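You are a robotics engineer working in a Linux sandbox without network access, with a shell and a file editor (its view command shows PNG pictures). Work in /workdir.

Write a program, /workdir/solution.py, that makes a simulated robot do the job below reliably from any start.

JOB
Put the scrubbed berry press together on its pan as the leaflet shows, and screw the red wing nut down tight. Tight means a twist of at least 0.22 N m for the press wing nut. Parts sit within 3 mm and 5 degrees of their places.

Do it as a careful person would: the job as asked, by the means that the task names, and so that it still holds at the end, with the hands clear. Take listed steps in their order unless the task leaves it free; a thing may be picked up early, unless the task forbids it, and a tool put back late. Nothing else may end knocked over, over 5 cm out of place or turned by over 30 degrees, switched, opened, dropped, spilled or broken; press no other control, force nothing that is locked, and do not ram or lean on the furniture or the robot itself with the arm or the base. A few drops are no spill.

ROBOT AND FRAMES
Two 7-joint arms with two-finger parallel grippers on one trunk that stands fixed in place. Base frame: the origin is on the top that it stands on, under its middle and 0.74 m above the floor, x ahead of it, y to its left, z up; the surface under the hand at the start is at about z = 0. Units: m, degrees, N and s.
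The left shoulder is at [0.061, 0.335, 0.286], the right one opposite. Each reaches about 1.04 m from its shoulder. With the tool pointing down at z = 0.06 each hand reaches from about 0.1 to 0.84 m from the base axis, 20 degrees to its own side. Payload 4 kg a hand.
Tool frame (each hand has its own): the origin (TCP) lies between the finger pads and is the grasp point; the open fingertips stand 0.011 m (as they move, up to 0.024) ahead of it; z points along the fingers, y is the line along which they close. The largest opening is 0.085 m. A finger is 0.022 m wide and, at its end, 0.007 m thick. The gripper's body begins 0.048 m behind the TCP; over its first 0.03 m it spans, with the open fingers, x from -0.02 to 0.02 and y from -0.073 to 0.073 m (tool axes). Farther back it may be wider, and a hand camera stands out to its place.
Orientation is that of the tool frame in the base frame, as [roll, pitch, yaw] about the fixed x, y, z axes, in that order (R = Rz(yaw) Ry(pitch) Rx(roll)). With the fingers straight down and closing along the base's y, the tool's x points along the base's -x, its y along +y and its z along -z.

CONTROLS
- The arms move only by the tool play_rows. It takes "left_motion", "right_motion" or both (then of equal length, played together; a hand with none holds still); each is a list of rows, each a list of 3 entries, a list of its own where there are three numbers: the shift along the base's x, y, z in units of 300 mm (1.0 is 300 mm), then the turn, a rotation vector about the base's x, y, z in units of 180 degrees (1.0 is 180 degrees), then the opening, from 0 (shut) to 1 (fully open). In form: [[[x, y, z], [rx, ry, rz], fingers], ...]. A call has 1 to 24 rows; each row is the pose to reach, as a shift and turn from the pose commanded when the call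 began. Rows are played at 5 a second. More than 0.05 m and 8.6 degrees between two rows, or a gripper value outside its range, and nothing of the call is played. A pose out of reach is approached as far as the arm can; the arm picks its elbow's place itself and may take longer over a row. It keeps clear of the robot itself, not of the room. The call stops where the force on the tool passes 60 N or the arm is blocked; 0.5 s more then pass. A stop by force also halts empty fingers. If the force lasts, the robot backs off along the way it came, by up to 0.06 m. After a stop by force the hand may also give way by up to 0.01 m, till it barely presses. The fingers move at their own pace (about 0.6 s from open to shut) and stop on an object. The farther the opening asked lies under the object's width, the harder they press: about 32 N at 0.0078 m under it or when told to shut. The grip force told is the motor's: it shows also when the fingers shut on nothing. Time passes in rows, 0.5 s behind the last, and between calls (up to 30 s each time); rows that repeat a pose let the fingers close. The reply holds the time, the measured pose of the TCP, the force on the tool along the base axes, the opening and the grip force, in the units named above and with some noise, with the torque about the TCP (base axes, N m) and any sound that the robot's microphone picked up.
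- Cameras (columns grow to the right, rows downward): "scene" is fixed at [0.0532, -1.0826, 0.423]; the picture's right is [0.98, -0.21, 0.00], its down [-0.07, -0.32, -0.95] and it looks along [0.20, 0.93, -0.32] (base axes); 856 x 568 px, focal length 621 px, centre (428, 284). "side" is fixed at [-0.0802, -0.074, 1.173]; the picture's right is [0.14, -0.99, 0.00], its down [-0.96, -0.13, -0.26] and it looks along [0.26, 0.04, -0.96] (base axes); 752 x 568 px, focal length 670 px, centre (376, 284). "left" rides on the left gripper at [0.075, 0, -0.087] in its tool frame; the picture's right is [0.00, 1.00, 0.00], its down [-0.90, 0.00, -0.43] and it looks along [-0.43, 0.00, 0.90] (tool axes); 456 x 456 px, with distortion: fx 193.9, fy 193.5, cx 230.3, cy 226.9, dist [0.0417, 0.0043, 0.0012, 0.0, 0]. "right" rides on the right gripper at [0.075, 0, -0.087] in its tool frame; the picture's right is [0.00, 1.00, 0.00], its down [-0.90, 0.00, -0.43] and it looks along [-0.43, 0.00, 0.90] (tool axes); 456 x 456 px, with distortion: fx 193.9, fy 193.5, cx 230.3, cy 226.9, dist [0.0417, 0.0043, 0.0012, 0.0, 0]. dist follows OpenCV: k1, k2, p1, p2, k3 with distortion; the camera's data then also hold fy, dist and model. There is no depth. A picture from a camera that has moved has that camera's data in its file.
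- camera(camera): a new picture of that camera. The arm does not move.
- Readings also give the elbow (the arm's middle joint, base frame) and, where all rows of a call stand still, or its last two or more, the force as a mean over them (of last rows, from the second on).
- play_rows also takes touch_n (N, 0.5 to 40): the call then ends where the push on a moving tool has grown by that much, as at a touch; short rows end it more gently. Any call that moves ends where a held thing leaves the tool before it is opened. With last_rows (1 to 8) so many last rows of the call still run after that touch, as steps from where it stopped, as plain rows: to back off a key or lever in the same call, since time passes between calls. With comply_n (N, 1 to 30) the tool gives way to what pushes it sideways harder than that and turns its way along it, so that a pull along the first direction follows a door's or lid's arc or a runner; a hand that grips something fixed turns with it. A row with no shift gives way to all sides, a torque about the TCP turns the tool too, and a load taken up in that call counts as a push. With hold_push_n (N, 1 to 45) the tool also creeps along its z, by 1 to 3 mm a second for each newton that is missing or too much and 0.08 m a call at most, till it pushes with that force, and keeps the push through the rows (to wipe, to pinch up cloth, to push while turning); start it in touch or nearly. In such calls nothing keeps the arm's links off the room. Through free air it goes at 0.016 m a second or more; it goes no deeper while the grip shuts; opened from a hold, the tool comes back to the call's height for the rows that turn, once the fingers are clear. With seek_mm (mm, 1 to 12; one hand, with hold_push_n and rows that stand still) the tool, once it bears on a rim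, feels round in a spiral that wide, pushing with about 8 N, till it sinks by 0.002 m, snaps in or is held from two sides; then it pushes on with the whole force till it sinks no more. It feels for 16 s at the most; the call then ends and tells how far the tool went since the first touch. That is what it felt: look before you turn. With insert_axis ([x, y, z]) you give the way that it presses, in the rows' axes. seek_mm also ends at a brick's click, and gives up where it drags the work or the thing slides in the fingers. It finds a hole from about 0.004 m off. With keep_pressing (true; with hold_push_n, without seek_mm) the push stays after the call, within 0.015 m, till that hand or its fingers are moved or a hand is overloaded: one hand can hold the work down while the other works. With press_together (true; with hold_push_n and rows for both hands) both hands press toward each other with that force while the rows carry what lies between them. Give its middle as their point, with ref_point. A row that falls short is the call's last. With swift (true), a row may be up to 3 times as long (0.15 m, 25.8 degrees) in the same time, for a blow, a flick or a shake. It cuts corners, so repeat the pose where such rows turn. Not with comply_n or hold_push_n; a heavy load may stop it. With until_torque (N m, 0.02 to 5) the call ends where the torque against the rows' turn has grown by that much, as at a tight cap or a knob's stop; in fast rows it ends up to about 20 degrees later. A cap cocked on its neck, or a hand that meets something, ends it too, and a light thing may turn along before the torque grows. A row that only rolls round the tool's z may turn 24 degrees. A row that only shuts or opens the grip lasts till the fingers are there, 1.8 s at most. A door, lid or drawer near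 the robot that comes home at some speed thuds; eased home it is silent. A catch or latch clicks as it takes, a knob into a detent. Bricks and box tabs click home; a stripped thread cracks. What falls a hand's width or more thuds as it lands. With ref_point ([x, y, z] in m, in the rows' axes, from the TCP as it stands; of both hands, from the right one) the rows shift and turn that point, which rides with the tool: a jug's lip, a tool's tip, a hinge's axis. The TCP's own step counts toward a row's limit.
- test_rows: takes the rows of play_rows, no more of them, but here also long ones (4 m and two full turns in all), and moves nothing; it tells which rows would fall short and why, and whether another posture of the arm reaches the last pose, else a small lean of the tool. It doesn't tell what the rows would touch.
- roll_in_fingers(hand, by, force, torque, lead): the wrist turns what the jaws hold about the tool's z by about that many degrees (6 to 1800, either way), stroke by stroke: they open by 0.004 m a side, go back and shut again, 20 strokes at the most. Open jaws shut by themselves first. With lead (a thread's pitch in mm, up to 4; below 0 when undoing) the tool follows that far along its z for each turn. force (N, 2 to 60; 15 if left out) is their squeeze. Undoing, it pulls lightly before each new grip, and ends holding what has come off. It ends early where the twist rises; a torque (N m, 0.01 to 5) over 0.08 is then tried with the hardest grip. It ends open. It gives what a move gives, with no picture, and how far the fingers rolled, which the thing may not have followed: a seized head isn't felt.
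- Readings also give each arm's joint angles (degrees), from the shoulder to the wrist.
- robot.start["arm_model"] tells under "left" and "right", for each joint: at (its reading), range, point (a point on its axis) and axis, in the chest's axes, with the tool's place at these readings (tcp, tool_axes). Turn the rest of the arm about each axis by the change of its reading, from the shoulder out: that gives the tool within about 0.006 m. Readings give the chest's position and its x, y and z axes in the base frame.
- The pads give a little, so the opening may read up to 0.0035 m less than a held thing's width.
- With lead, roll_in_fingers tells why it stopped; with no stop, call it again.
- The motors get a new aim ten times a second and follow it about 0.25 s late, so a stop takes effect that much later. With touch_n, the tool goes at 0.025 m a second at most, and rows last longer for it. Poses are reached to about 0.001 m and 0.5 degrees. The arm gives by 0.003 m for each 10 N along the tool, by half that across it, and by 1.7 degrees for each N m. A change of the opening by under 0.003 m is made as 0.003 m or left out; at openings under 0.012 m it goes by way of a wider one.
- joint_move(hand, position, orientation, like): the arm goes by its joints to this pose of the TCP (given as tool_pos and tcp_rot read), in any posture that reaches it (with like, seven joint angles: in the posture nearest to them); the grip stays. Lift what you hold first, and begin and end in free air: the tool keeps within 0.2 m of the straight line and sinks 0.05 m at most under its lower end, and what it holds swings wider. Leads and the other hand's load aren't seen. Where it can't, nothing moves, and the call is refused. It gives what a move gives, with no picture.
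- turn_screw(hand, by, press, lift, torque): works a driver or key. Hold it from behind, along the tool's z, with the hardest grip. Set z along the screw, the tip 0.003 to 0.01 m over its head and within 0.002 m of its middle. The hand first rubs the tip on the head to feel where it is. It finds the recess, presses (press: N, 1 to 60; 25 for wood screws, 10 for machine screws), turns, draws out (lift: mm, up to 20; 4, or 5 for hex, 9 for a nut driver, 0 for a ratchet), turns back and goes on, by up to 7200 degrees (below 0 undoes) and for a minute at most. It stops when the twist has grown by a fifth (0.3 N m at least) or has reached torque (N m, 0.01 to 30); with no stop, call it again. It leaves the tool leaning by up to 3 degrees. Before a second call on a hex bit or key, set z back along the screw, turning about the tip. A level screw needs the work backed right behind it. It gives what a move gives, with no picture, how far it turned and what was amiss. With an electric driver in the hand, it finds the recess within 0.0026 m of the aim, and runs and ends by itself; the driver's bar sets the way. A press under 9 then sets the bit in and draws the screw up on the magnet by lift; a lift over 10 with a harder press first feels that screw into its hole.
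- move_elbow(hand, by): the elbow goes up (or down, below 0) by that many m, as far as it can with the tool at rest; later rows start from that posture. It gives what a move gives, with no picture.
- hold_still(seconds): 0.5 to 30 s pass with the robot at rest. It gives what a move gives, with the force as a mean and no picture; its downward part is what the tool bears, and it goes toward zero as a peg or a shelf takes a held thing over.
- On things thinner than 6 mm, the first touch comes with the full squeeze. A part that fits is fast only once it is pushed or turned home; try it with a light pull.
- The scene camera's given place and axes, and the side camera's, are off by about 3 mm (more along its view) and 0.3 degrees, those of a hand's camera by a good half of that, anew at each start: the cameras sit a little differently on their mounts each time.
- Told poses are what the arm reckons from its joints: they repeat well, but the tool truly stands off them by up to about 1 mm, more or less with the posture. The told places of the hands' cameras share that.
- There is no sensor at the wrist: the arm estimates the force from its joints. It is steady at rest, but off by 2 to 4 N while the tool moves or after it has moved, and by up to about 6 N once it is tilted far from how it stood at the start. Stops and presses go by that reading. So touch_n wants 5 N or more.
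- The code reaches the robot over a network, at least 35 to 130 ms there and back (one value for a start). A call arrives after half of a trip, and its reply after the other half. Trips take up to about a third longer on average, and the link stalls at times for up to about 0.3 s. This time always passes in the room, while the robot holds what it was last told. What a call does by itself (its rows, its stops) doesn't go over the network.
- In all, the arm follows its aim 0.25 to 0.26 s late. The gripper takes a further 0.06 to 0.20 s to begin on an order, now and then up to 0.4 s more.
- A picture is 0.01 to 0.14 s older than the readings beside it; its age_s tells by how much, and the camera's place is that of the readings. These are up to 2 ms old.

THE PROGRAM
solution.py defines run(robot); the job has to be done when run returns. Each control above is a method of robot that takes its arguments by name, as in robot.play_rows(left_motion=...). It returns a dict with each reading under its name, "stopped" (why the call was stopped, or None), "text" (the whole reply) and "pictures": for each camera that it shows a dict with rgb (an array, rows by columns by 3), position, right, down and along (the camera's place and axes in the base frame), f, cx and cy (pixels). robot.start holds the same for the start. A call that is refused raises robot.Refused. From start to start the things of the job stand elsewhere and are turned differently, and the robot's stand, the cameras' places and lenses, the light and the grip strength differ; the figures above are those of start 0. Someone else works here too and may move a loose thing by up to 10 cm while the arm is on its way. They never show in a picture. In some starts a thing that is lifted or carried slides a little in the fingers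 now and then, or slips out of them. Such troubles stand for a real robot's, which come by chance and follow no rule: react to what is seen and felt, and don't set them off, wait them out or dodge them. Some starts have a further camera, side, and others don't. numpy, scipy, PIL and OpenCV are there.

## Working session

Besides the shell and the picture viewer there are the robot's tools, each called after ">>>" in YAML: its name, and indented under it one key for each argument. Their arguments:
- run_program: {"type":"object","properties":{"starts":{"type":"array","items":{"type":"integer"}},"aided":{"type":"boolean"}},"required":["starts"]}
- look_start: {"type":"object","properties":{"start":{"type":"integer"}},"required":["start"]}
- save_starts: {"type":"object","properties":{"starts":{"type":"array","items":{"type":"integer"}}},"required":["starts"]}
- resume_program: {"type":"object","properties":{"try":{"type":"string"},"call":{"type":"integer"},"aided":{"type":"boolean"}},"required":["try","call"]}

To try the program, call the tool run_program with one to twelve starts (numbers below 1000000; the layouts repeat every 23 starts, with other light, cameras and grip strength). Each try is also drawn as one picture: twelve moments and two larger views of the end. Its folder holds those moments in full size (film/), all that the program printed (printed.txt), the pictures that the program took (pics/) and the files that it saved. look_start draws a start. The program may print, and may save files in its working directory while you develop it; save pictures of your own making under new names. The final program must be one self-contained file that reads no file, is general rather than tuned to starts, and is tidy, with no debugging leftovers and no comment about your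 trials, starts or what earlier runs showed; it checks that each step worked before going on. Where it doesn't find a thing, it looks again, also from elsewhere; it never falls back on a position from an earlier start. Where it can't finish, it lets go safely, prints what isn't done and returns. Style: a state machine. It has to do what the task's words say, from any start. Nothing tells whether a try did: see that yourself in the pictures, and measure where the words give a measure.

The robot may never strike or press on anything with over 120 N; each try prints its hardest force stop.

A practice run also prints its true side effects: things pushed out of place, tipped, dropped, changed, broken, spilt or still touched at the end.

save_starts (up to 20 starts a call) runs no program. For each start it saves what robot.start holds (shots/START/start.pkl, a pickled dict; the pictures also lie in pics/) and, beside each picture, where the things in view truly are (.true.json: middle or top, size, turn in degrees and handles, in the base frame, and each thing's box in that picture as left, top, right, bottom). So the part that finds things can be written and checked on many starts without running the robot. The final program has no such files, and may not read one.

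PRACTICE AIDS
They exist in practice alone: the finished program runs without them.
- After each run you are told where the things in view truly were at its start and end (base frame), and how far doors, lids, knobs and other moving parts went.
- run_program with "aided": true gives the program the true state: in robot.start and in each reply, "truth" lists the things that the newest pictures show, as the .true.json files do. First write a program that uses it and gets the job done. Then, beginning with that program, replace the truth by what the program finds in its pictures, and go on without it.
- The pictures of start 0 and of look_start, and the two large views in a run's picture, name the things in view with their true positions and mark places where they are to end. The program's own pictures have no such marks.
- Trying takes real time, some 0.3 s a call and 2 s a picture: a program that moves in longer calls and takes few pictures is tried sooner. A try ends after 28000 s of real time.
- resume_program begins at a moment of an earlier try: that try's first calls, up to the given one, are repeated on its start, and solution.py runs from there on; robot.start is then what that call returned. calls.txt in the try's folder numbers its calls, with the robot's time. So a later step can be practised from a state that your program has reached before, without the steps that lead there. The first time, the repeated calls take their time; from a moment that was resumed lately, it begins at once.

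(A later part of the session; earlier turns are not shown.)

```bash
cd /workdir; cat src/a_head.py src/b_kin.py src/c_shapes.py
```

```text
"""Assembles the berry press on its pan and screws the wing nut down.

The parts are found with the hand cameras by fitting their known shapes to the
edges in the pictures. Each grasp is planned on a model of the arms and of what
stands on the table. A state machine (class Job) takes the parts in the
leaflet's order and checks each one before it goes on.

Lengths are in metres and angles in degrees, joint angles in radians.
"""
import itertools
from collections import Counter
from contextlib import suppress
from dataclasses import dataclass, field, replace
from functools import cache, cached_property

import cv2
import numpy as np
from scipy.spatial import cKDTree
from scipy.spatial.transform import Rotation

UP = np.array([0.0, 0.0, 1.0])


# ---------------------------------------------------------------- poses

def shift(x=0.0, y=0.0, z=0.0):
    pose = np.eye(4)
    pose[:3, 3] = x, y, z
    return pose


def turn(axis, degrees):
    i, j = {"x": (1, 2), "y": (2, 0), "z": (0, 1)}[axis]
    cos, sin = np.cos(np.radians(degrees)), np.sin(np.radians(degrees))
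    pose = np.eye(4)
    pose[[i, i, j, j], [i, j, i, j]] = cos, -sin, sin, cos
    return pose


def inverse(pose):
    return np.linalg.inv(pose)


def apply(pose, points):
    return np.asarray(points) @ pose[:3, :3].T + pose[:3, 3]


def nudged(pose, change):
    """The pose shifted and turned about its own origin, in the outer frame's axes."""
    new = pose.copy()
    new[:3, :3] = Rotation.from_rotvec(change[3:], degrees=True).as_matrix() @ pose[:3, :3]
    new[:3, 3] += change[:3]
    return new


def difference(goal, start):
    """The change that nudges start onto goal."""
    twist = Rotation.from_matrix(goal[..., :3, :3] @ np.swapaxes(start[..., :3, :3], -1, -2))
    return np.concatenate([goal[..., :3, 3] - start[..., :3, 3], twist.as_rotvec(degrees=True)], axis=-1)


def length(vectors):
    return np.sqrt(np.einsum("...i,...i", vectors, vectors))


def unit(vectors):
    return vectors / np.maximum(length(vectors), 1e-12)[..., None]


def wrapped(degrees, period=360.0):
    return (degrees + period / 2) % period - period / 2


def heading(vector):
    return np.degrees(np.arctan2(vector[1], vector[0]))


def angle_between(a, b):
    return np.degrees(np.arccos(np.clip(unit(a) @ unit(b), -1, 1)))


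def first(items):
    return items[0]


def aimed(azimuth, tilt=0.0):
    """A tool that points down, then swung by tilt toward azimuth, its camera on that side."""
    return turn("z", azimuth) @ turn("y", -tilt) @ turn("x", 180)


# ---------------------------------------------------------------- the robot's body

FULL_OPENING = 0.085


def fingertip(opening):
    """How far the fingertips stand ahead of the TCP."""
    return np.sqrt(0.0572 ** 2 - (opening / 2 - 0.0052) ** 2) - 0.0325


def hand_spheres(opening):
    """The gripper, its camera and the wrist as spheres (x, y, z, radius) in the tool frame."""
    y, tip, share = opening / 2, fingertip(opening), opening / FULL_OPENING
    knee = (0.007, y + 0.025, tip - 0.047, 0.008)
    quarter = [(0.007, y + 0.0035, tip - 0.004, 0.004), (0.0, y + 0.0035, tip - 0.004, 0.004),
               *np.linspace((0.004, y + 0.007, tip - 0.013, 0.007), (0.004, y + 0.007, tip - 0.033, 0.007), 3),
               *np.linspace(knee, (0.007, 0.058 + 0.006 * share, -0.062 - 0.026 * share, 0.008), 5),
               *np.linspace((0.012, y + 0.008, tip - 0.046, 0.008), (0.012, 0.013, -0.079, 0.008), 5)]
    half = [(0, 0.012, -0.068, 0.02), (0, 0.024, -0.088, 0.02), (0.024, 0.012, -0.112, 0.015),
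            (-0.044, 0.011, -0.093, 0.015), (-0.044, 0.011, -0.11, 0.015), (0.062, 0.028, -0.155, 0.022)]
    middle = [(0.084, 0, -0.099, 0.019), (0.055, 0, -0.113, 0.01), (0.062, 0, -0.155, 0.022),
              (0, 0, -0.125, 0.04), (0, 0, -0.16, 0.042), (0, 0, -0.2, 0.045), (0, 0, -0.25, 0.055)]
    half += [(side * x, y, z, radius) for x, y, z, radius in quarter for side in (-1, 1)]
    return np.array(middle + [(x, side * y, z, radius) for x, y, z, radius in half for side in (-1, 1)])


class Kinematics:
    """One arm's joints. The methods work on many postures (rows of joint angles) at once."""

    LINK_RADIUS = 0.065

    def __init__(self, start, hand):
        model = start["arm_model"][hand]
        chest = np.eye(4)
        chest[:3, :3], chest[:3, 3] = np.transpose(start["chest axes"]), start["chest position"]
        tool = np.eye(4)
        tool[:3, :3] = Rotation.from_matrix(np.transpose(model["tool_axes"])).as_matrix()
        tool[:3, 3] = model["tcp"]
        self.tool = chest @ tool
        self.zero = np.radians(model["at"])
        self.low, self.high = np.radians(model["range"]).T
        self.points = apply(chest, model["point"])
        self.axes = unit(np.array(model["axis"]) @ chest[:3, :3].T)
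        self.skews = np.array([np.cross(np.eye(3), axis) for axis in self.axes])
        self.shoulder = self.points[1]

    def chain(self, postures):
        """The tool's pose, and a point and the axis of each joint."""
        count = len(postures)
        angles = (postures - self.zero)[:, :, None, None]
        turns = np.eye(3) + np.sin(angles) * self.skews + (1 - np.cos(angles)) * (self.skews @ self.skews)
        frames = np.tile(np.eye(4), (count, 7, 1, 1))
        frames[..., :3, :3] = turns
        frames[..., :3, 3] = self.points - np.einsum("njab,jb->nja", turns, self.points)
        for joint in range(1, 7):
            frames[:, joint] = frames[:, joint - 1] @ frames[:, joint]
        points = np.einsum("njab,jb->nja", frames[..., :3, :3], self.points) + frames[..., :3, 3]
        return frames[:, 6] @ self.tool, points, np.einsum("njab,jb->nja", frames[..., :3, :3], self.axes)

    def pose(self, posture):
        return self.chain(posture[None])[0][0]

    def follow(self, postures, goals, steps):
        """Postures that reach the goals with the least joint motion, as the arm does in rows."""
        for _ in range(steps):
            tools, points, axes = self.chain(postures)
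            error = difference(goals, tools)
            error[:, 3:] = np.radians(error[:, 3:])
            columns = np.concatenate([np.cross(axes, tools[:, None, :3, 3] - points), axes], axis=2)
            damped = columns.transpose(0, 2, 1) @ columns + 1e-4 * np.eye(6)
            step = (columns @ np.linalg.solve(damped, error[..., None]))[..., 0]
            postures = postures + step / np.maximum(1, np.abs(step).max(axis=1) / 0.5)[:, None]
        return postures

    def reaches(self, postures, goals):
        error = difference(goals, self.chain(postures)[0])
        return (length(error[:, :3]) < 0.002) & (length(error[:, 3:]) < 1.0)

    def leeway(self, postures):
        """Degrees to the nearest joint limit."""
        return np.degrees(np.minimum(postures - self.low, self.high - postures).min(axis=1))

    def solutions(self, goals, swivels=(-50, 0, 50)):
        """Elbow-up postures for the goals, and which goal each one reaches."""
        which, swivel = np.array(list(itertools.product(range(len(goals)), swivels))).T
        goals = goals[which]
        reach = length(self.tool[:3, 3] - self.points[5])
        wrists = goals[:, :3, 3] - reach * goals[:, :3, 2]
        postures = np.tile(np.radians([0.0, 25, 0, 100, 0, 55, 0]), (len(goals), 1))
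        postures[:, 0] = np.radians(self.axes[0, 2] * heading((wrists - self.shoulder).T) + swivel)
        postures[:, 2] = np.radians(swivel)
        for _ in range(12):
            _, points, axes = self.chain(postures)
            columns = np.cross(axes, points[:, 5:6] - points)[:, [0, 1, 3]]
            damped = columns @ columns.transpose(0, 2, 1) + 1e-3 * np.eye(3)
            step = np.linalg.solve(damped, columns @ (wrists - points[:, 5])[..., None])[..., 0]
            postures[:, [0, 1, 3]] += np.clip(step, -0.4, 0.4)
        for joint in (4, 5, 6):
            tools, _, axes = self.chain(postures)
            axis, column = axes[:, joint], 0 if joint == 6 else 2
            now, wanted = np.cross(axis, tools[:, :3, column]), np.cross(axis, goals[:, :3, column])
            postures[:, joint] += np.arctan2((np.cross(now, wanted) * axis).sum(1), (now * wanted).sum(1))
        flipped = postures * [1, 1, 1, 1, 1, -1, 1] + [0, 0, 0, 0, np.pi, 0, np.pi]
        goals, which = np.concatenate([goals, goals]), np.concatenate([which, which])
        postures = wrapped(self.follow(np.concatenate([postures, flipped]), goals, 3), 2 * np.pi)
        good = self.reaches(postures, goals) & (self.leeway(postures) > 3)
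        return postures[good], which[good]

    def spheres(self, postures, carried):
        """The hand's and the links' spheres; carried holds those that ride with the tool."""
        tools, points, _ = self.chain(postures)
        carried = np.broadcast_to(carried, (len(postures),) + carried.shape[-2:])
        hand = carried.copy()
        hand[..., :3] = carried[..., :3] @ tools[:, :3, :3].transpose(0, 2, 1) + tools[:, None, :3, 3]
        shoulder, elbow, wrist = points[:, 1:2], points[:, 3:4], points[:, 5:6]
        centres = np.concatenate([shoulder + np.linspace(0.55, 1, 4)[:, None] * (elbow - shoulder),
                                  elbow + np.linspace(0.2, 1, 5)[:, None] * (wrist - elbow)], axis=1)
        return hand, np.pad(centres, ((0, 0), (0, 0), (0, 1)), constant_values=self.LINK_RADIUS)


# ---------------------------------------------------------------- shapes

EDGE_SPACING = 0.0025


def segment(a, b):
    """Points along an edge, each followed by the edge's direction."""
    a, b = np.asarray(a, float), np.asarray(b, float)
    count = int(np.clip(length(b - a) / EDGE_SPACING, 2, 40))
    shares = np.arange(1, count)[:, None] / count
    return np.hstack([a + shares * (b - a), np.tile(unit(b - a), (count - 1, 1))])


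def circle(centre, radius, u=(1, 0, 0), v=(0, 1, 0)):
    angles = np.linspace(0, 2 * np.pi, int(np.clip(2 * np.pi * radius / EDGE_SPACING, 28, 96)), endpoint=False)
    cos, sin = np.cos(angles)[:, None], np.sin(angles)[:, None]
    return np.hstack([centre + radius * (cos * u + sin * v), cos * v - sin * u])


def outside(*gaps):
    """The signed distance to a solid, from the signed distances to its slabs."""
    return np.sqrt(sum(np.maximum(gap, 0) ** 2 for gap in gaps)) + np.minimum(np.maximum.reduce(gaps), 0)


class Tube:
    """A round tube or disc about the z axis."""

    def __init__(self, inner, outer, bottom, top, at=(0.0, 0.0)):
        self.inner, self.outer, self.bottom, self.top, self.at = inner, outer, bottom, top, at
        self.rims = [circle(np.array([*at, z]), radius) for radius in (inner, outer) if radius for z in (bottom, top)]

    def distance(self, points):
        radius, z = np.hypot(points[..., 0] - self.at[0], points[..., 1] - self.at[1]), points[..., 2]
        across = np.maximum(radius - self.outer, self.inner - radius) if self.inner else radius - self.outer
        return outside(across, np.maximum(z - self.top, self.bottom - z))

    def edges(self, eye):
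        to_eye = eye[:2] - self.at
        if length(to_eye) <= self.outer:
            return self.rims
        sides = np.arctan2(to_eye[1], to_eye[0]) + np.array([-1, 1]) * np.arccos(self.outer / length(to_eye))
        feet = self.at + self.outer * np.column_stack([np.cos(sides), np.sin(sides)])
        return self.rims + [segment([*foot, self.bottom], [*foot, self.top]) for foot in feet]


class Octagon:
    """An eight-sided tube about the z axis, measured to its flats; one flat faces x."""

    def __init__(self, inner, outer, bottom, top):
        self.inner, self.outer, self.bottom, self.top = inner, outer, bottom, top
        half = np.tan(np.pi / 8)
        self.rims = [segment(*apply(turn("z", angle), [(flat, -half * flat, z), (flat, half * flat, z)]))
                     for flat in (inner, outer) for z in (bottom, top) for angle in range(0, 360, 45)]

    def distance(self, points):
        x, y, z = np.abs(points[..., 0]), np.abs(points[..., 1]), points[..., 2]
        flat = np.maximum(np.maximum(x, y), (x + y) / np.sqrt(2))
        return outside(np.maximum(flat - self.outer, self.inner - flat), np.maximum(z - self.top, self.bottom - z))

    def edges(self, eye):
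        return self.rims


class Block:
    def __init__(self, size, pose):
        self.half, self.to_local = np.array(size) / 2, inverse(pose)
        corners = np.array(list(itertools.product((-1, 1), repeat=3)))
        self.rims = [segment(*apply(pose, [a * self.half, b * self.half]))
                     for a, b in itertools.combinations(corners, 2) if (a != b).sum() == 1]

    def distance(self, points):
        return outside(*np.moveaxis(np.abs(apply(self.to_local, points)) - self.half, -1, 0))

    def edges(self, eye):
        return self.rims


class Rod:
    def __init__(self, a, b, radius):
        self.a, self.b, self.radius = np.array(a, float), np.array(b, float), radius

    def distance(self, points):
        span = self.b - self.a
        share = np.clip((points - self.a) @ span / (span @ span), 0, 1)
        return length(points - self.a - share[..., None] * span) - self.radius

    def edges(self, eye):
        side = self.radius * unit(np.cross(self.b - self.a, eye - self.a))
        return [segment(self.a + offset, self.b + offset) for offset in (side, -side)]


class Ball:
    def __init__(self, centre, radius):
        self.centre, self.radius = np.array(centre, float), radius

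    def distance(self, points):
        return length(points - self.centre) - self.radius

    def edges(self, eye):
        _, u, v = np.linalg.svd((eye - self.centre)[None])[2]
        return [circle(self.centre, self.radius, u, v)]


class Shape:
    """A union of solids. Its edges are theirs, unless others are given."""

    def __init__(self, *solids, edges=None):
        self.solids, self.fixed_edges = solids, edges
        self.hulls = [np.vstack([edge[:, :3] for eye in 5 * np.eye(3) + 0.1 for edge in solid.edges(eye)])
                      for solid in solids]
        self.points = np.vstack(self.hulls)
        self.middle = (self.points.min(axis=0) + self.points.max(axis=0)) / 2
        self.radius = length(self.points - self.middle).max()

    def distance(self, points):
        return np.minimum.reduce([solid.distance(points) for solid in self.solids])

    def edges(self, eye):
        return self.fixed_edges or [edge for solid in self.solids for edge in solid.edges(eye)]
```

```bash
cd /workdir; cat src/d_view.py src/e_parts.py
```

```text
# ---------------------------------------------------------------- pictures and edge fitting

RAY_STEPS = np.concatenate([np.geomspace(0.001, 0.01, 6, endpoint=False), np.arange(0.01, 0.21, 0.004)])


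def lookup(image, pixels):
    """The image's values at pixels of any array shape; zero outside."""
    flat = np.ascontiguousarray(np.clip(pixels, -9, 9000), np.float32).reshape(-1, 2)
    grid = np.pad(flat, ((0, -len(flat) % 512 or 512), (0, 0))).reshape(-1, 512, 2)
    values = cv2.remap(image, grid, None, cv2.INTER_LINEAR).reshape((-1,) + image.shape[2:])
    return values[:len(flat)].reshape(pixels.shape[:-1] + image.shape[2:])


def blurred(image, sigma):
    return cv2.GaussianBlur(image, (0, 0), sigma)


def hand_outlines(opening):
    """The corners of convex pieces that cover the gripper, in the tool frame."""
    y, tip = opening / 2, fingertip(opening)
    sections = [[(0.011, y, y + 0.008, tip), (0.011, y, y + 0.014, tip - 0.038)],
                [(0.014, y + 0.001, y + 0.016, tip - 0.036), (0.02, y + 0.001, y + 0.035, tip - 0.046)],
                [(0.02, y + 0.001, y + 0.035, tip - 0.044), (0.02, 0.006, 0.08, -0.075)],
                [(0.009, 0, 0.022, -0.048), (0.016, 0, 0.035, -0.068)]]
    return [np.array([(x, side * y, z) for half, near, far, z in piece for x in (-half, half) for y in (near, far)])
            for piece in sections for side in (-1, 1)]


def camera_pose(picture):
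    pose = np.eye(4)
    axes = np.column_stack([picture["right"], picture["down"], picture["along"]])
    pose[:3, :3], pose[:3, 3] = Rotation.from_matrix(axes).as_matrix(), picture["position"]
    return pose


@dataclass
class Lens:
    """A hand camera: its place on the tool and its colour cast."""
    mount: np.ndarray
    cast: np.ndarray = field(default_factory=lambda: np.zeros(2))


class View:
    """A picture of a hand camera."""

    def __init__(self, picture, lens, tool, opening):
        self.lens, self.tool = lens, tool
        self.focal = np.array([picture["f"], picture.get("fy", picture["f"])])
        self.centre = np.array([picture["cx"], picture["cy"]]) - 0.25
        self.distortion = np.array(picture.get("dist", np.zeros(5)), float)
        self.image = blurred(picture["rgb"].astype(np.float32), 0.6)
        self.clear = self.uncovered(apply(self.tool, corners) for corners in hand_outlines(opening))
        self.lines = self._line_directions()

    def uncovered(self, hulls):
        """1 at the pixels that none of the convex hulls covers, else 0."""
        mask = np.zeros(self.image.shape[:2], np.uint8)
        mask[3:-3, 3:-3] = 1
        for corners in hulls:
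            corners = corners[(corners - self.eye) @ self.camera[:3, 2] > 0.005]
            if len(corners):
                cv2.fillConvexPoly(mask, cv2.convexHull(self.project(corners).round().astype(np.int32)), 0)
        return cv2.erode(mask, np.ones((5, 5))).astype(np.float32)

    def free_of(self, bodies):
        """1 at the pixels that show neither the hand nor any of the bodies, else 0."""
        return self.clear * self.uncovered(apply(body.pose, hull) for body in bodies for hull in body.shape.hulls)

    def _line_directions(self):
        """For each pixel the doubled angle of its gradient, as a vector that nears length 1 on a distinct edge."""
        level = blurred(self.image.mean(axis=2), 3)[..., None] + 25
        dx, dy = (cv2.Sobel(self.image, cv2.CV_32F, *order) / (8 * level) for order in ((1, 0), (0, 1)))
        doubled = blurred(np.dstack([(dx * dx - dy * dy).mean(axis=2), (2 * dx * dy).mean(axis=2)]), 0.7)
        return doubled / (length(doubled)[..., None] + 0.02 ** 2)

    @cached_property
    def busy(self):
        """For each pixel how much edge there is about it (0 to 1)."""
        return blurred(length(self.lines), 1.5)

    @cached_property
    def glints(self):
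        """Near 1 about small bright spots, else 0."""
        grey = self.image.mean(axis=2)
        ground = cv2.morphologyEx(grey, cv2.MORPH_OPEN, cv2.getStructuringElement(cv2.MORPH_ELLIPSE, (21, 21)))
        ground = np.maximum(ground, cv2.medianBlur(grey.astype(np.uint8), 41))
        return cv2.dilate(np.clip((grey / (ground + 1) - 1.05) / 0.25, 0, 1), np.ones((7, 7)))

    @cached_property
    def holes(self):
        """Near 1 on small dark dots, else 0."""
        grey = np.log(self.image.mean(axis=2) + 8)
        xx, yy, xy = (cv2.Sobel(grey, cv2.CV_32F, *order) / 4 for order in ((2, 0), (0, 2), (1, 1)))
        least_curvature = (xx + yy) / 2 - np.hypot((xx - yy) / 2, xy)
        return np.clip((least_curvature - 0.012) / 0.02, 0, 1)

    @property
    def camera(self):
        return self.tool @ self.lens.mount

    @property
    def eye(self):
        return self.camera[:3, 3]

    def project(self, points):
        camera = self.camera
        local = (points - camera[:3, 3]) @ camera[:3, :3]
        x, y = np.moveaxis(np.clip(local[..., :2] / np.maximum(local[..., 2:], 1e-4), -4, 4), -1, 0)
        k1, k2, p1, p2, k3 = self.distortion
        r2 = x * x + y * y
        radial = 1 + r2 * (k1 + r2 * (k2 + r2 * k3))
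        bent = np.stack([x * radial + 2 * p1 * x * y + p2 * (r2 + 2 * x * x),
                         y * radial + 2 * p2 * x * y + p1 * (r2 + 2 * y * y)], axis=-1)
        return bent * self.focal + self.centre

    def hues(self, points):
        """How much redder than green and how much greener than blue the points look; the table has (0, 0)."""
        return -np.diff(np.log(lookup(self.image, self.project(points)) + 8), axis=-1) - self.lens.cast

    def sees(self, points):
        return lookup(self.clear, self.project(points)) > 0.99

    def outline(self, points, directions):
        """Where edge points fall in the picture, and the edges' normals there."""
        pixels = self.project(points)
        along = unit(self.project(points + 1e-4 * directions) - pixels)
        return pixels, along[..., ::-1] * [1, -1]

    def agreement(self, pixels, normals):
        """Near 1 where the picture has an edge with that normal, about 0 on blank or cluttered ground."""
        x, y = normals[..., 0], normals[..., 1]
        found = lookup(self.lines, pixels)
        return found[..., 0] * (x * x - y * y) + found[..., 1] * 2 * x * y

    def nearest_edges(self, pixels, normals, reach):
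        """How far along each normal the picture's edge lies, in pixels, and how distinct it is (0 to 1)."""
        offsets = np.arange(-reach - 1, reach + 1.01, 0.5)
        probes = pixels[:, None] + offsets[:, None] * normals[:, None]
        along = (normals[:, ::-1] * [1, -1])[:, None]
        profile = sum(lookup(self.image, probes + step * along) for step in (-1, 0, 1)) / 3
        slope = length(profile[:, 2:] - profile[:, :-2]) / (np.sqrt(3) * (profile.mean(axis=(1, 2))[:, None] + 25))
        before, here, after, offsets = slope[:, :-2], slope[:, 1:-1], slope[:, 2:], offsets[2:-2]
        merit = ((here >= before) & (here > after)) * here / (here + 0.06) * np.exp(-(offsets / reach) ** 2)
        best = np.arange(len(pixels)), merit.argmax(axis=1)
        before, here, after = before[best], here[best], after[best]
        fine = np.clip(0.25 * (before - after) / np.minimum(before + after - 2 * here, -1e-9), -0.25, 0.25)
        return offsets[best[1]] + fine, (merit[best] > 0) * here ** 2 / (here ** 2 + 0.025 ** 2)


@dataclass(eq=False)
class Body:
    """A shape at a pose."""
    shape: Shape
    pose: np.ndarray

    @property
    def middle(self):
        return apply(self.pose, self.shape.middle)

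    @property
    def points(self):
        return apply(self.pose, self.shape.points)

    @property
    def upright(self):
        return angle_between(self.pose[:3, 2], UP) < 4

    def distance(self, points, within=np.inf):
        """The signed distance to the body; where that is surely over within, only a lower bound."""
        distances = length(points - self.middle) - self.shape.radius
        near = distances < within
        if near.any():
            distances[near] = self.shape.distance(apply(inverse(self.pose), points[near]))
        return distances

    def visible_edges(self, view, others=(), masked=True):
        """The edge points that the view can tell apart, with their directions, in the body's own frame."""
        eye = view.eye
        curves = self.shape.edges(apply(inverse(self.pose), eye))
        edges, owner = np.vstack(curves), np.repeat(np.arange(len(curves)), [len(curve) for curve in curves])
        points = apply(self.pose, edges[:, :3])
        keep = np.flatnonzero(view.sees(points) | (not masked))
        for body in (self, *others):
            to_eye = eye - points[keep]
            rays = points[keep, None] + RAY_STEPS[:, None] * unit(to_eye)[:, None]
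            depth = -0.0002 if body is self else np.minimum(RAY_STEPS / 4 - 0.001, 0.0015)
            blocked = (body.distance(rays, 0.002) < depth) & (RAY_STEPS < length(to_eye)[:, None])
            keep = keep[~blocked.any(axis=1)]
        edges, owner, points = edges[keep], owner[keep], points[keep]
        pixels, normals = view.outline(points, edges[:, 3:] @ self.pose[:3, :3].T)
        a, b = cKDTree(pixels).query_pairs(4.0, output_type="ndarray").T
        merging = ((owner[a] != owner[b]) & (np.abs((normals[a] * normals[b]).sum(1)) > 0.9)
                   & (np.abs(((pixels[a] - pixels[b]) * normals[a]).sum(1)) < 2.0))
        ranges = length(points - eye)
        return np.delete(edges, np.where(ranges[a] > ranges[b], a, b)[merging], axis=0)


def fit_edges(sightings, place, spread, reaches):
    """The parameters, near zero by about their spread, that lay a body's edges onto the pictures' edges.

    sightings holds pairs of a view and the edges to be found in it. place(parameters, view) gives the body's
    pose for that view, and reaches tells for each round how many pixels away an edge is looked for.
    """
    spread = np.array(spread, float)
    sightings = [(view, edges) for view, edges in sightings if len(edges)]
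    values = np.zeros(len(spread))
    for reach in reaches if sightings else ():
        slopes, offsets, weights = [], [], []
        for view, edges in sightings:
            pose = place(values * spread, view)
            pixels, normals = view.outline(apply(pose, edges[:, :3]), edges[:, 3:] @ pose[:3, :3].T)
            offset, weight = view.nearest_edges(pixels, normals, reach)
            moved = [view.project(apply(place((values + step) * spread, view), edges[:, :3]))
                     for step in 0.01 * np.eye(len(spread))]
            slopes.append(((np.array(moved) - pixels) * normals).sum(axis=2).T / 0.01)
            offsets.append(offset)
            weights.append(weight * (lookup(view.clear, pixels) > 0.99))
        slopes, offsets, weights = np.vstack(slopes), np.concatenate(offsets), np.concatenate(weights)
        step = np.zeros(len(spread))
        for scale in (reach, reach / 2, reach / 3, reach / 3):
            weighted = slopes.T * (weights / (1 + ((offsets - slopes @ step) / scale) ** 2) ** 2)
            step = np.linalg.solve(weighted @ slopes + np.eye(len(spread)), weighted @ offsets - values)
        values += step
    return values * spread


def support(body, views, others=()):
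    """How well the pictures bear the body out (1 at best), and on how many edge points that rests."""
    scores = [np.zeros(0)]
    for view in views:
        edges = body.visible_edges(view, others)
        scores.append(view.agreement(*view.outline(apply(body.pose, edges[:, :3]), edges[:, 3:] @ body.pose[:3, :3].T)))
    scores = np.concatenate(scores)
    return scores.sum() / (len(scores) + 5), len(scores)


def refined(body, views, spread, others=(), reaches=(4, 3, 2), axes=np.eye(3)):
    """The body moved onto its edges in the pictures; spread says how far it may shift and turn on each of the axes."""
    spread = np.array(spread, float)
    free = np.flatnonzero(spread)
    for rounds in (reaches, (2, 1.5, 1.5)):
        start = body.pose @ shift(*body.shape.middle)

        def place(values, _view=None):
            change = np.zeros(6)
            change[free] = values
            return nudged(start, (change.reshape(2, 3) @ axes.T).ravel()) @ shift(*-body.shape.middle)

        sightings = [(view, body.visible_edges(view, others)) for view in views]
        body = Body(body.shape, place(fit_edges(sightings, place, spread[free], rounds)))
    return body


# ---------------------------------------------------------------- the press and its parts

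FLOOR = 0.055
RING_TOP = 0.0686
SPINDLE_TOP = 0.19
OUTLET = 0.090
POCKET = 0.056
POCKET_ANGLES = range(0, 360, 45)

# The pan's frame lies on the table under the spindle, its x axis toward the outlet.
SPINDLE = Tube(0, 0.007, FLOOR, SPINDLE_TOP)
PAN = Shape(
    Tube(0, 0.115, 0.046, FLOOR), Tube(0.108, 0.115, FLOOR, 0.0703), Octagon(0.0463, 0.0663, FLOOR, RING_TOP), SPINDLE,
    Tube(0, 0.014, 0.015, FLOOR, at=(OUTLET, 0)),
    *[Block(size, turn("z", angle) @ shift(*middle)) for angle in (60, 180, 300)
      for size, middle in (((0.05, 0.026, 0.01), (0.116, 0, 0.005)), ((0.03, 0.016, 0.044), (0.102, 0, 0.022)))],
    edges=[circle([0, 0, 0.0703], 0.1078)] + [
        segment(*apply(turn("z", angle), [(flat, -half, RING_TOP), (flat, half, RING_TOP)]))
        for flat, half in ((0.0462, 0.017), (0.0502, 0.016), (0.0615, 0.016), (0.0663, 0.025))
        for angle in POCKET_ANGLES])

# The leaflet's frame lies under the middle of its lower edge, its x axis toward the back.
SHEET = Block((0.002, 0.42, 0.297), shift(z=0.003) @ turn("y", 30) @ shift(z=0.1485))
LEAFLET = Shape(SHEET, Block((0.19, 0.42, 0.002), shift(0.1, 0, 0.001)), Block((0.08, 0.3, 0.15), shift(0.15, 0, 0.075)),
                edges=SHEET.rims)

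TRUNK = Shape(Tube(0, 0.052, 0, 0.047), Tube(0, 0.042, 0, 0.085), Block((0.19, 0.054, 0.024), shift(-0.016, 0.006, 0.091)),
              Rod((0, 0, 0.1), (-0.155, 0, 0.72), 0.018), Ball((-0.11, 0, 0.83), 0.15))

RACK_BLOCK = Block((0.128, 0.184, 0.022), shift(z=0.011))
SLOTS = [shift(x, y, 0.006) for x in (-0.033, 0.033) for y in (-0.069, -0.023, 0.023, 0.069)]
SLOT_DEPTH = 0.016
# A stave stands straight in its slot, or leans as far as the slot's play lets it.
LEANS = np.array([shift(z=0.008) @ turn("x", angle) @ shift(z=-0.008) for angle in (0, -7.5, 7.5)])


def stave_block(pose=np.eye(4)):
    return Block((0.036, 0.01, 0.095), pose @ shift(z=0.0475))


def rack_shape(staves):
    """The rack with its staves (for each slot a pose in the rack's frame, or None) and the empty slots' mouths."""
    return Shape(RACK_BLOCK, *[Block((0.038, 0.012, 0), slot @ shift(z=SLOT_DEPTH)) if pose is None else stave_block(pose)
                               for slot, pose in zip(SLOTS, staves)])


RACK = rack_shape([None] * len(SLOTS))
LUGS = [Block((0.004, 0.028, 0.024), shift(x, 0, 0.032)) for x in (-0.063, 0.063)]
SIEVE_MIDDLE = np.array([0, 0, 0.024])
ON_ITS_SIDE = shift(0, 0, 0.0139) @ turn("y", 96) @ shift(z=-0.0165)
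FACE_DOWN = shift(-0.0475, 0, 0.005) @ turn("y", 90) @ turn("z", 90)
ON_EDGE = shift(-0.0475, 0, 0.018) @ turn("y", 90)


@dataclass(eq=False)
class Grip:
    """The tool's pose in a part's frame, and the part's width between the pads."""
    pose: np.ndarray
    width: float


def grips(width, lowest, depth, tilts, at=(0.0, 0.0), azimuths=(0,), rest=np.eye(4)):
    """Grips, tilted about the closing line, on a part that has the pose rest.

    The pads reach down to lowest, and their point depth behind the fingertips lies over the point at.
    """
    heights = lowest + depth * np.cos(np.radians(tilts)) + 0.011 * np.abs(np.sin(np.radians(tilts)))
    return [Grip(inverse(rest) @ shift(*at, height) @ aimed(azimuth, tilt) @ shift(z=depth - fingertip(width)), width)
            for tilt, height in zip(tilts, heights) for azimuth in azimuths]


@dataclass(eq=False)
class Kind:
    """A kind of thing.

    Its hue is as View.hues gives it. A turn by period about its z axis leaves it the same (0: any turn).
    A body of the kind counts as seen from the support sure on. Its grips are listed best first; the spare ones serve
    only to stand it where it can be gripped anew. lying holds its poses on the bench when toppled, its top toward x,
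    and with the lying grips it can be laid down another way.
    """
    name: str
    shape: Shape
    hue: tuple
    period: int = 0
    sure: float = 0.5
    grips: list = field(default_factory=list)
    spare_grips: list = field(default_factory=list)
    lying: tuple = ()
    lying_grips: list = field(default_factory=list)

    @property
    def turns(self):
        return np.array([turn("z", angle) for angle in range(0, 360, self.period or 15)])


METAL = (0.0, 0.0)
STRAINER = Kind(
    "strainer", Shape(Tube(0, 0.0095, 0, 0.012), Tube(0, 0.0145, 0.012, 0.014), Tube(0, 0.0125, 0.014, 0.033)),
    METAL, 0, 0.3, grips(0.025, 0.0165, 0.01, (0, -20, 20, 40, 55, -40)), grips(0.025, 0.0165, 0.006, (65, -40, 75)),
    (ON_ITS_SIDE,), grips(0.025, 0.003, 0.008, (0, 30), (0.008, 0), (0, 180), ON_ITS_SIDE))
DRAIN_PLATE = Kind(
    "drain plate", Shape(Tube(0.00775, 0.045, 0, 0.0035), Tube(0.00775, 0.0115, 0.0035, 0.02)),
    METAL, 0, 0.5, grips(0.023, 0.0045, 0.009, (50, 56, -42, 0, 14)), grips(0.023, 0.0045, 0.004, (64,)))
PRESS_PLATE = Kind(
    "press plate", Shape(Tube(0.0125, 0.045, 0, 0.016), Tube(0.0125, 0.025, 0.016, 0.03)),
    (0.15, 0.17), 0, 0.55, grips(0.05, 0.017, 0.01, (40, 50, -38, 0, 20)), grips(0.05, 0.017, 0.004, (60, 70)))
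SPACER = Kind(
    "spacer", Shape(Tube(0.00775, 0.027, 0, 0.022)),
    (0.26, 0.21), 0, 0.55, grips(0.054, 0.002, 0.01, (40, 25, 50, 0, -35)), grips(0.054, 0.005, 0.004, (56, 64)))
STAVE = Kind(
    "stave", Shape(stave_block()),
    (0.2, 0.29), 180, 0.3, grips(0.01, 0.077, 0.009, (0,)) + grips(0.01, 0.072, 0.01, (-20, 20, -35, 35, 50)),
    grips(0.036, 0.0015, 0.002, (-40, -30), (0.03, 0), rest=FACE_DOWN)
    + grips(0.036, 0.0015, 0.002, (45, 55), (0.03, 0), (180,), FACE_DOWN),
    (FACE_DOWN, ON_EDGE),
    [grip for width, lowest, rest in ((0.036, 0.0015, FACE_DOWN), (0.01, 0.015, ON_EDGE)) for x in (0, 0.03, -0.03)
     for grip in grips(width, lowest, 0.004, (0, 35), (x, 0), (0, 180), rest)])
HOOP = Kind(
    "hoop", Shape(Octagon(0.054, 0.065, 0.017, 0.0205), Octagon(0.062, 0.065, 0, 0.017), *LUGS),
    METAL, 180, 0.45, grips(0.004, 0.0235, 0.01, (0, 20, -20, 35, -35), (0.063, 0), (90, -90)),
    [grip for angle in (45, 90, 135) for grip in grips(0.011, 0.004, 0.01, (0,), (0.0595, 0), (90, -90), turn("z", angle))])
COLLAR = Kind(
    "collar", Shape(Tube(0.00775, 0.022, 0, 0.01)),
    (0.24, 0.9), 0, 0.5, grips(0.044, 0.001, 0.005, (0,)) + grips(0.044, 0.001, 0.012, (35, 50, -35)),
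    grips(0.044, 0.001, 0.003, (54, 60)))
NUT = Kind(
    "wing nut", Shape(Tube(0.0075, 0.0155, 0, 0.03),
                      *[Rod((side * 0.016, 0, 0.021), (side * 0.045, 0, 0.021), 0.0055) for side in (-1, 1)],
                      *[Ball((side * 0.05, 0, 0.021), 0.0095) for side in (-1, 1)]),
    (0.8, 0.08), 180, 0.45, grips(0.031, 0.008, 0.01, (0,)),
    grips(0.031, 0.008, 0.01, (20, -20, 40, 55))
    + [Grip(shift(0.0285, 0, 0.021) @ turn("x", lean) @ aimed(azimuth) @ shift(z=0.007 - fingertip(0.011)), 0.011)
       for lean in (0, 30, -30, 50, -50) for azimuth in (0, 180)]
    + grips(0.019, 0.01, 0.006, (0, 30, 55), (0.05, 0), (180,)))
FULL_RACK = Kind(
    "stave rack", Shape(RACK_BLOCK, *map(stave_block, SLOTS),
                        edges=[edge for edge in RACK_BLOCK.rims if edge[:, 2].min() > 0.02]), (0.19, 0.24), 180)


@dataclass(eq=False)
class Seat:
    """Where a part is put, in the pan's frame, and the height at which its origin first meets its guide.

    A part that sinks the rest of the way by itself may be let go as much as short above; the nut is screwed that far.
    """
    kind: Kind
    pose: np.ndarray
    entry: float
    any_turn: bool = False
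    short: float = 0.0


STAVE_TOP = FLOOR + 0.095
# In the leaflet's order.
SEATS = [Seat(STRAINER, shift(OUTLET, 0, FLOOR - 0.012), FLOOR),
         Seat(DRAIN_PLATE, shift(z=FLOOR), SPINDLE_TOP, short=0.003),
         Seat(PRESS_PLATE, shift(z=FLOOR + 0.004), SPINDLE_TOP, short=0.003),
         *[Seat(SPACER, shift(z=FLOOR + 0.034 + 0.022 * below), SPINDLE_TOP, short=0.003) for below in range(3)],
         *[Seat(STAVE, turn("z", angle) @ shift(POCKET, 0, FLOOR) @ turn("z", 90), RING_TOP) for angle in POCKET_ANGLES],
         Seat(HOOP, shift(z=STAVE_TOP - 0.017) @ turn("z", 90), STAVE_TOP),
         Seat(COLLAR, shift(z=FLOOR + 0.1), SPINDLE_TOP, short=0.003),
         Seat(NUT, shift(z=FLOOR + 0.11), SPINDLE_TOP, any_turn=True, short=0.011)]
```

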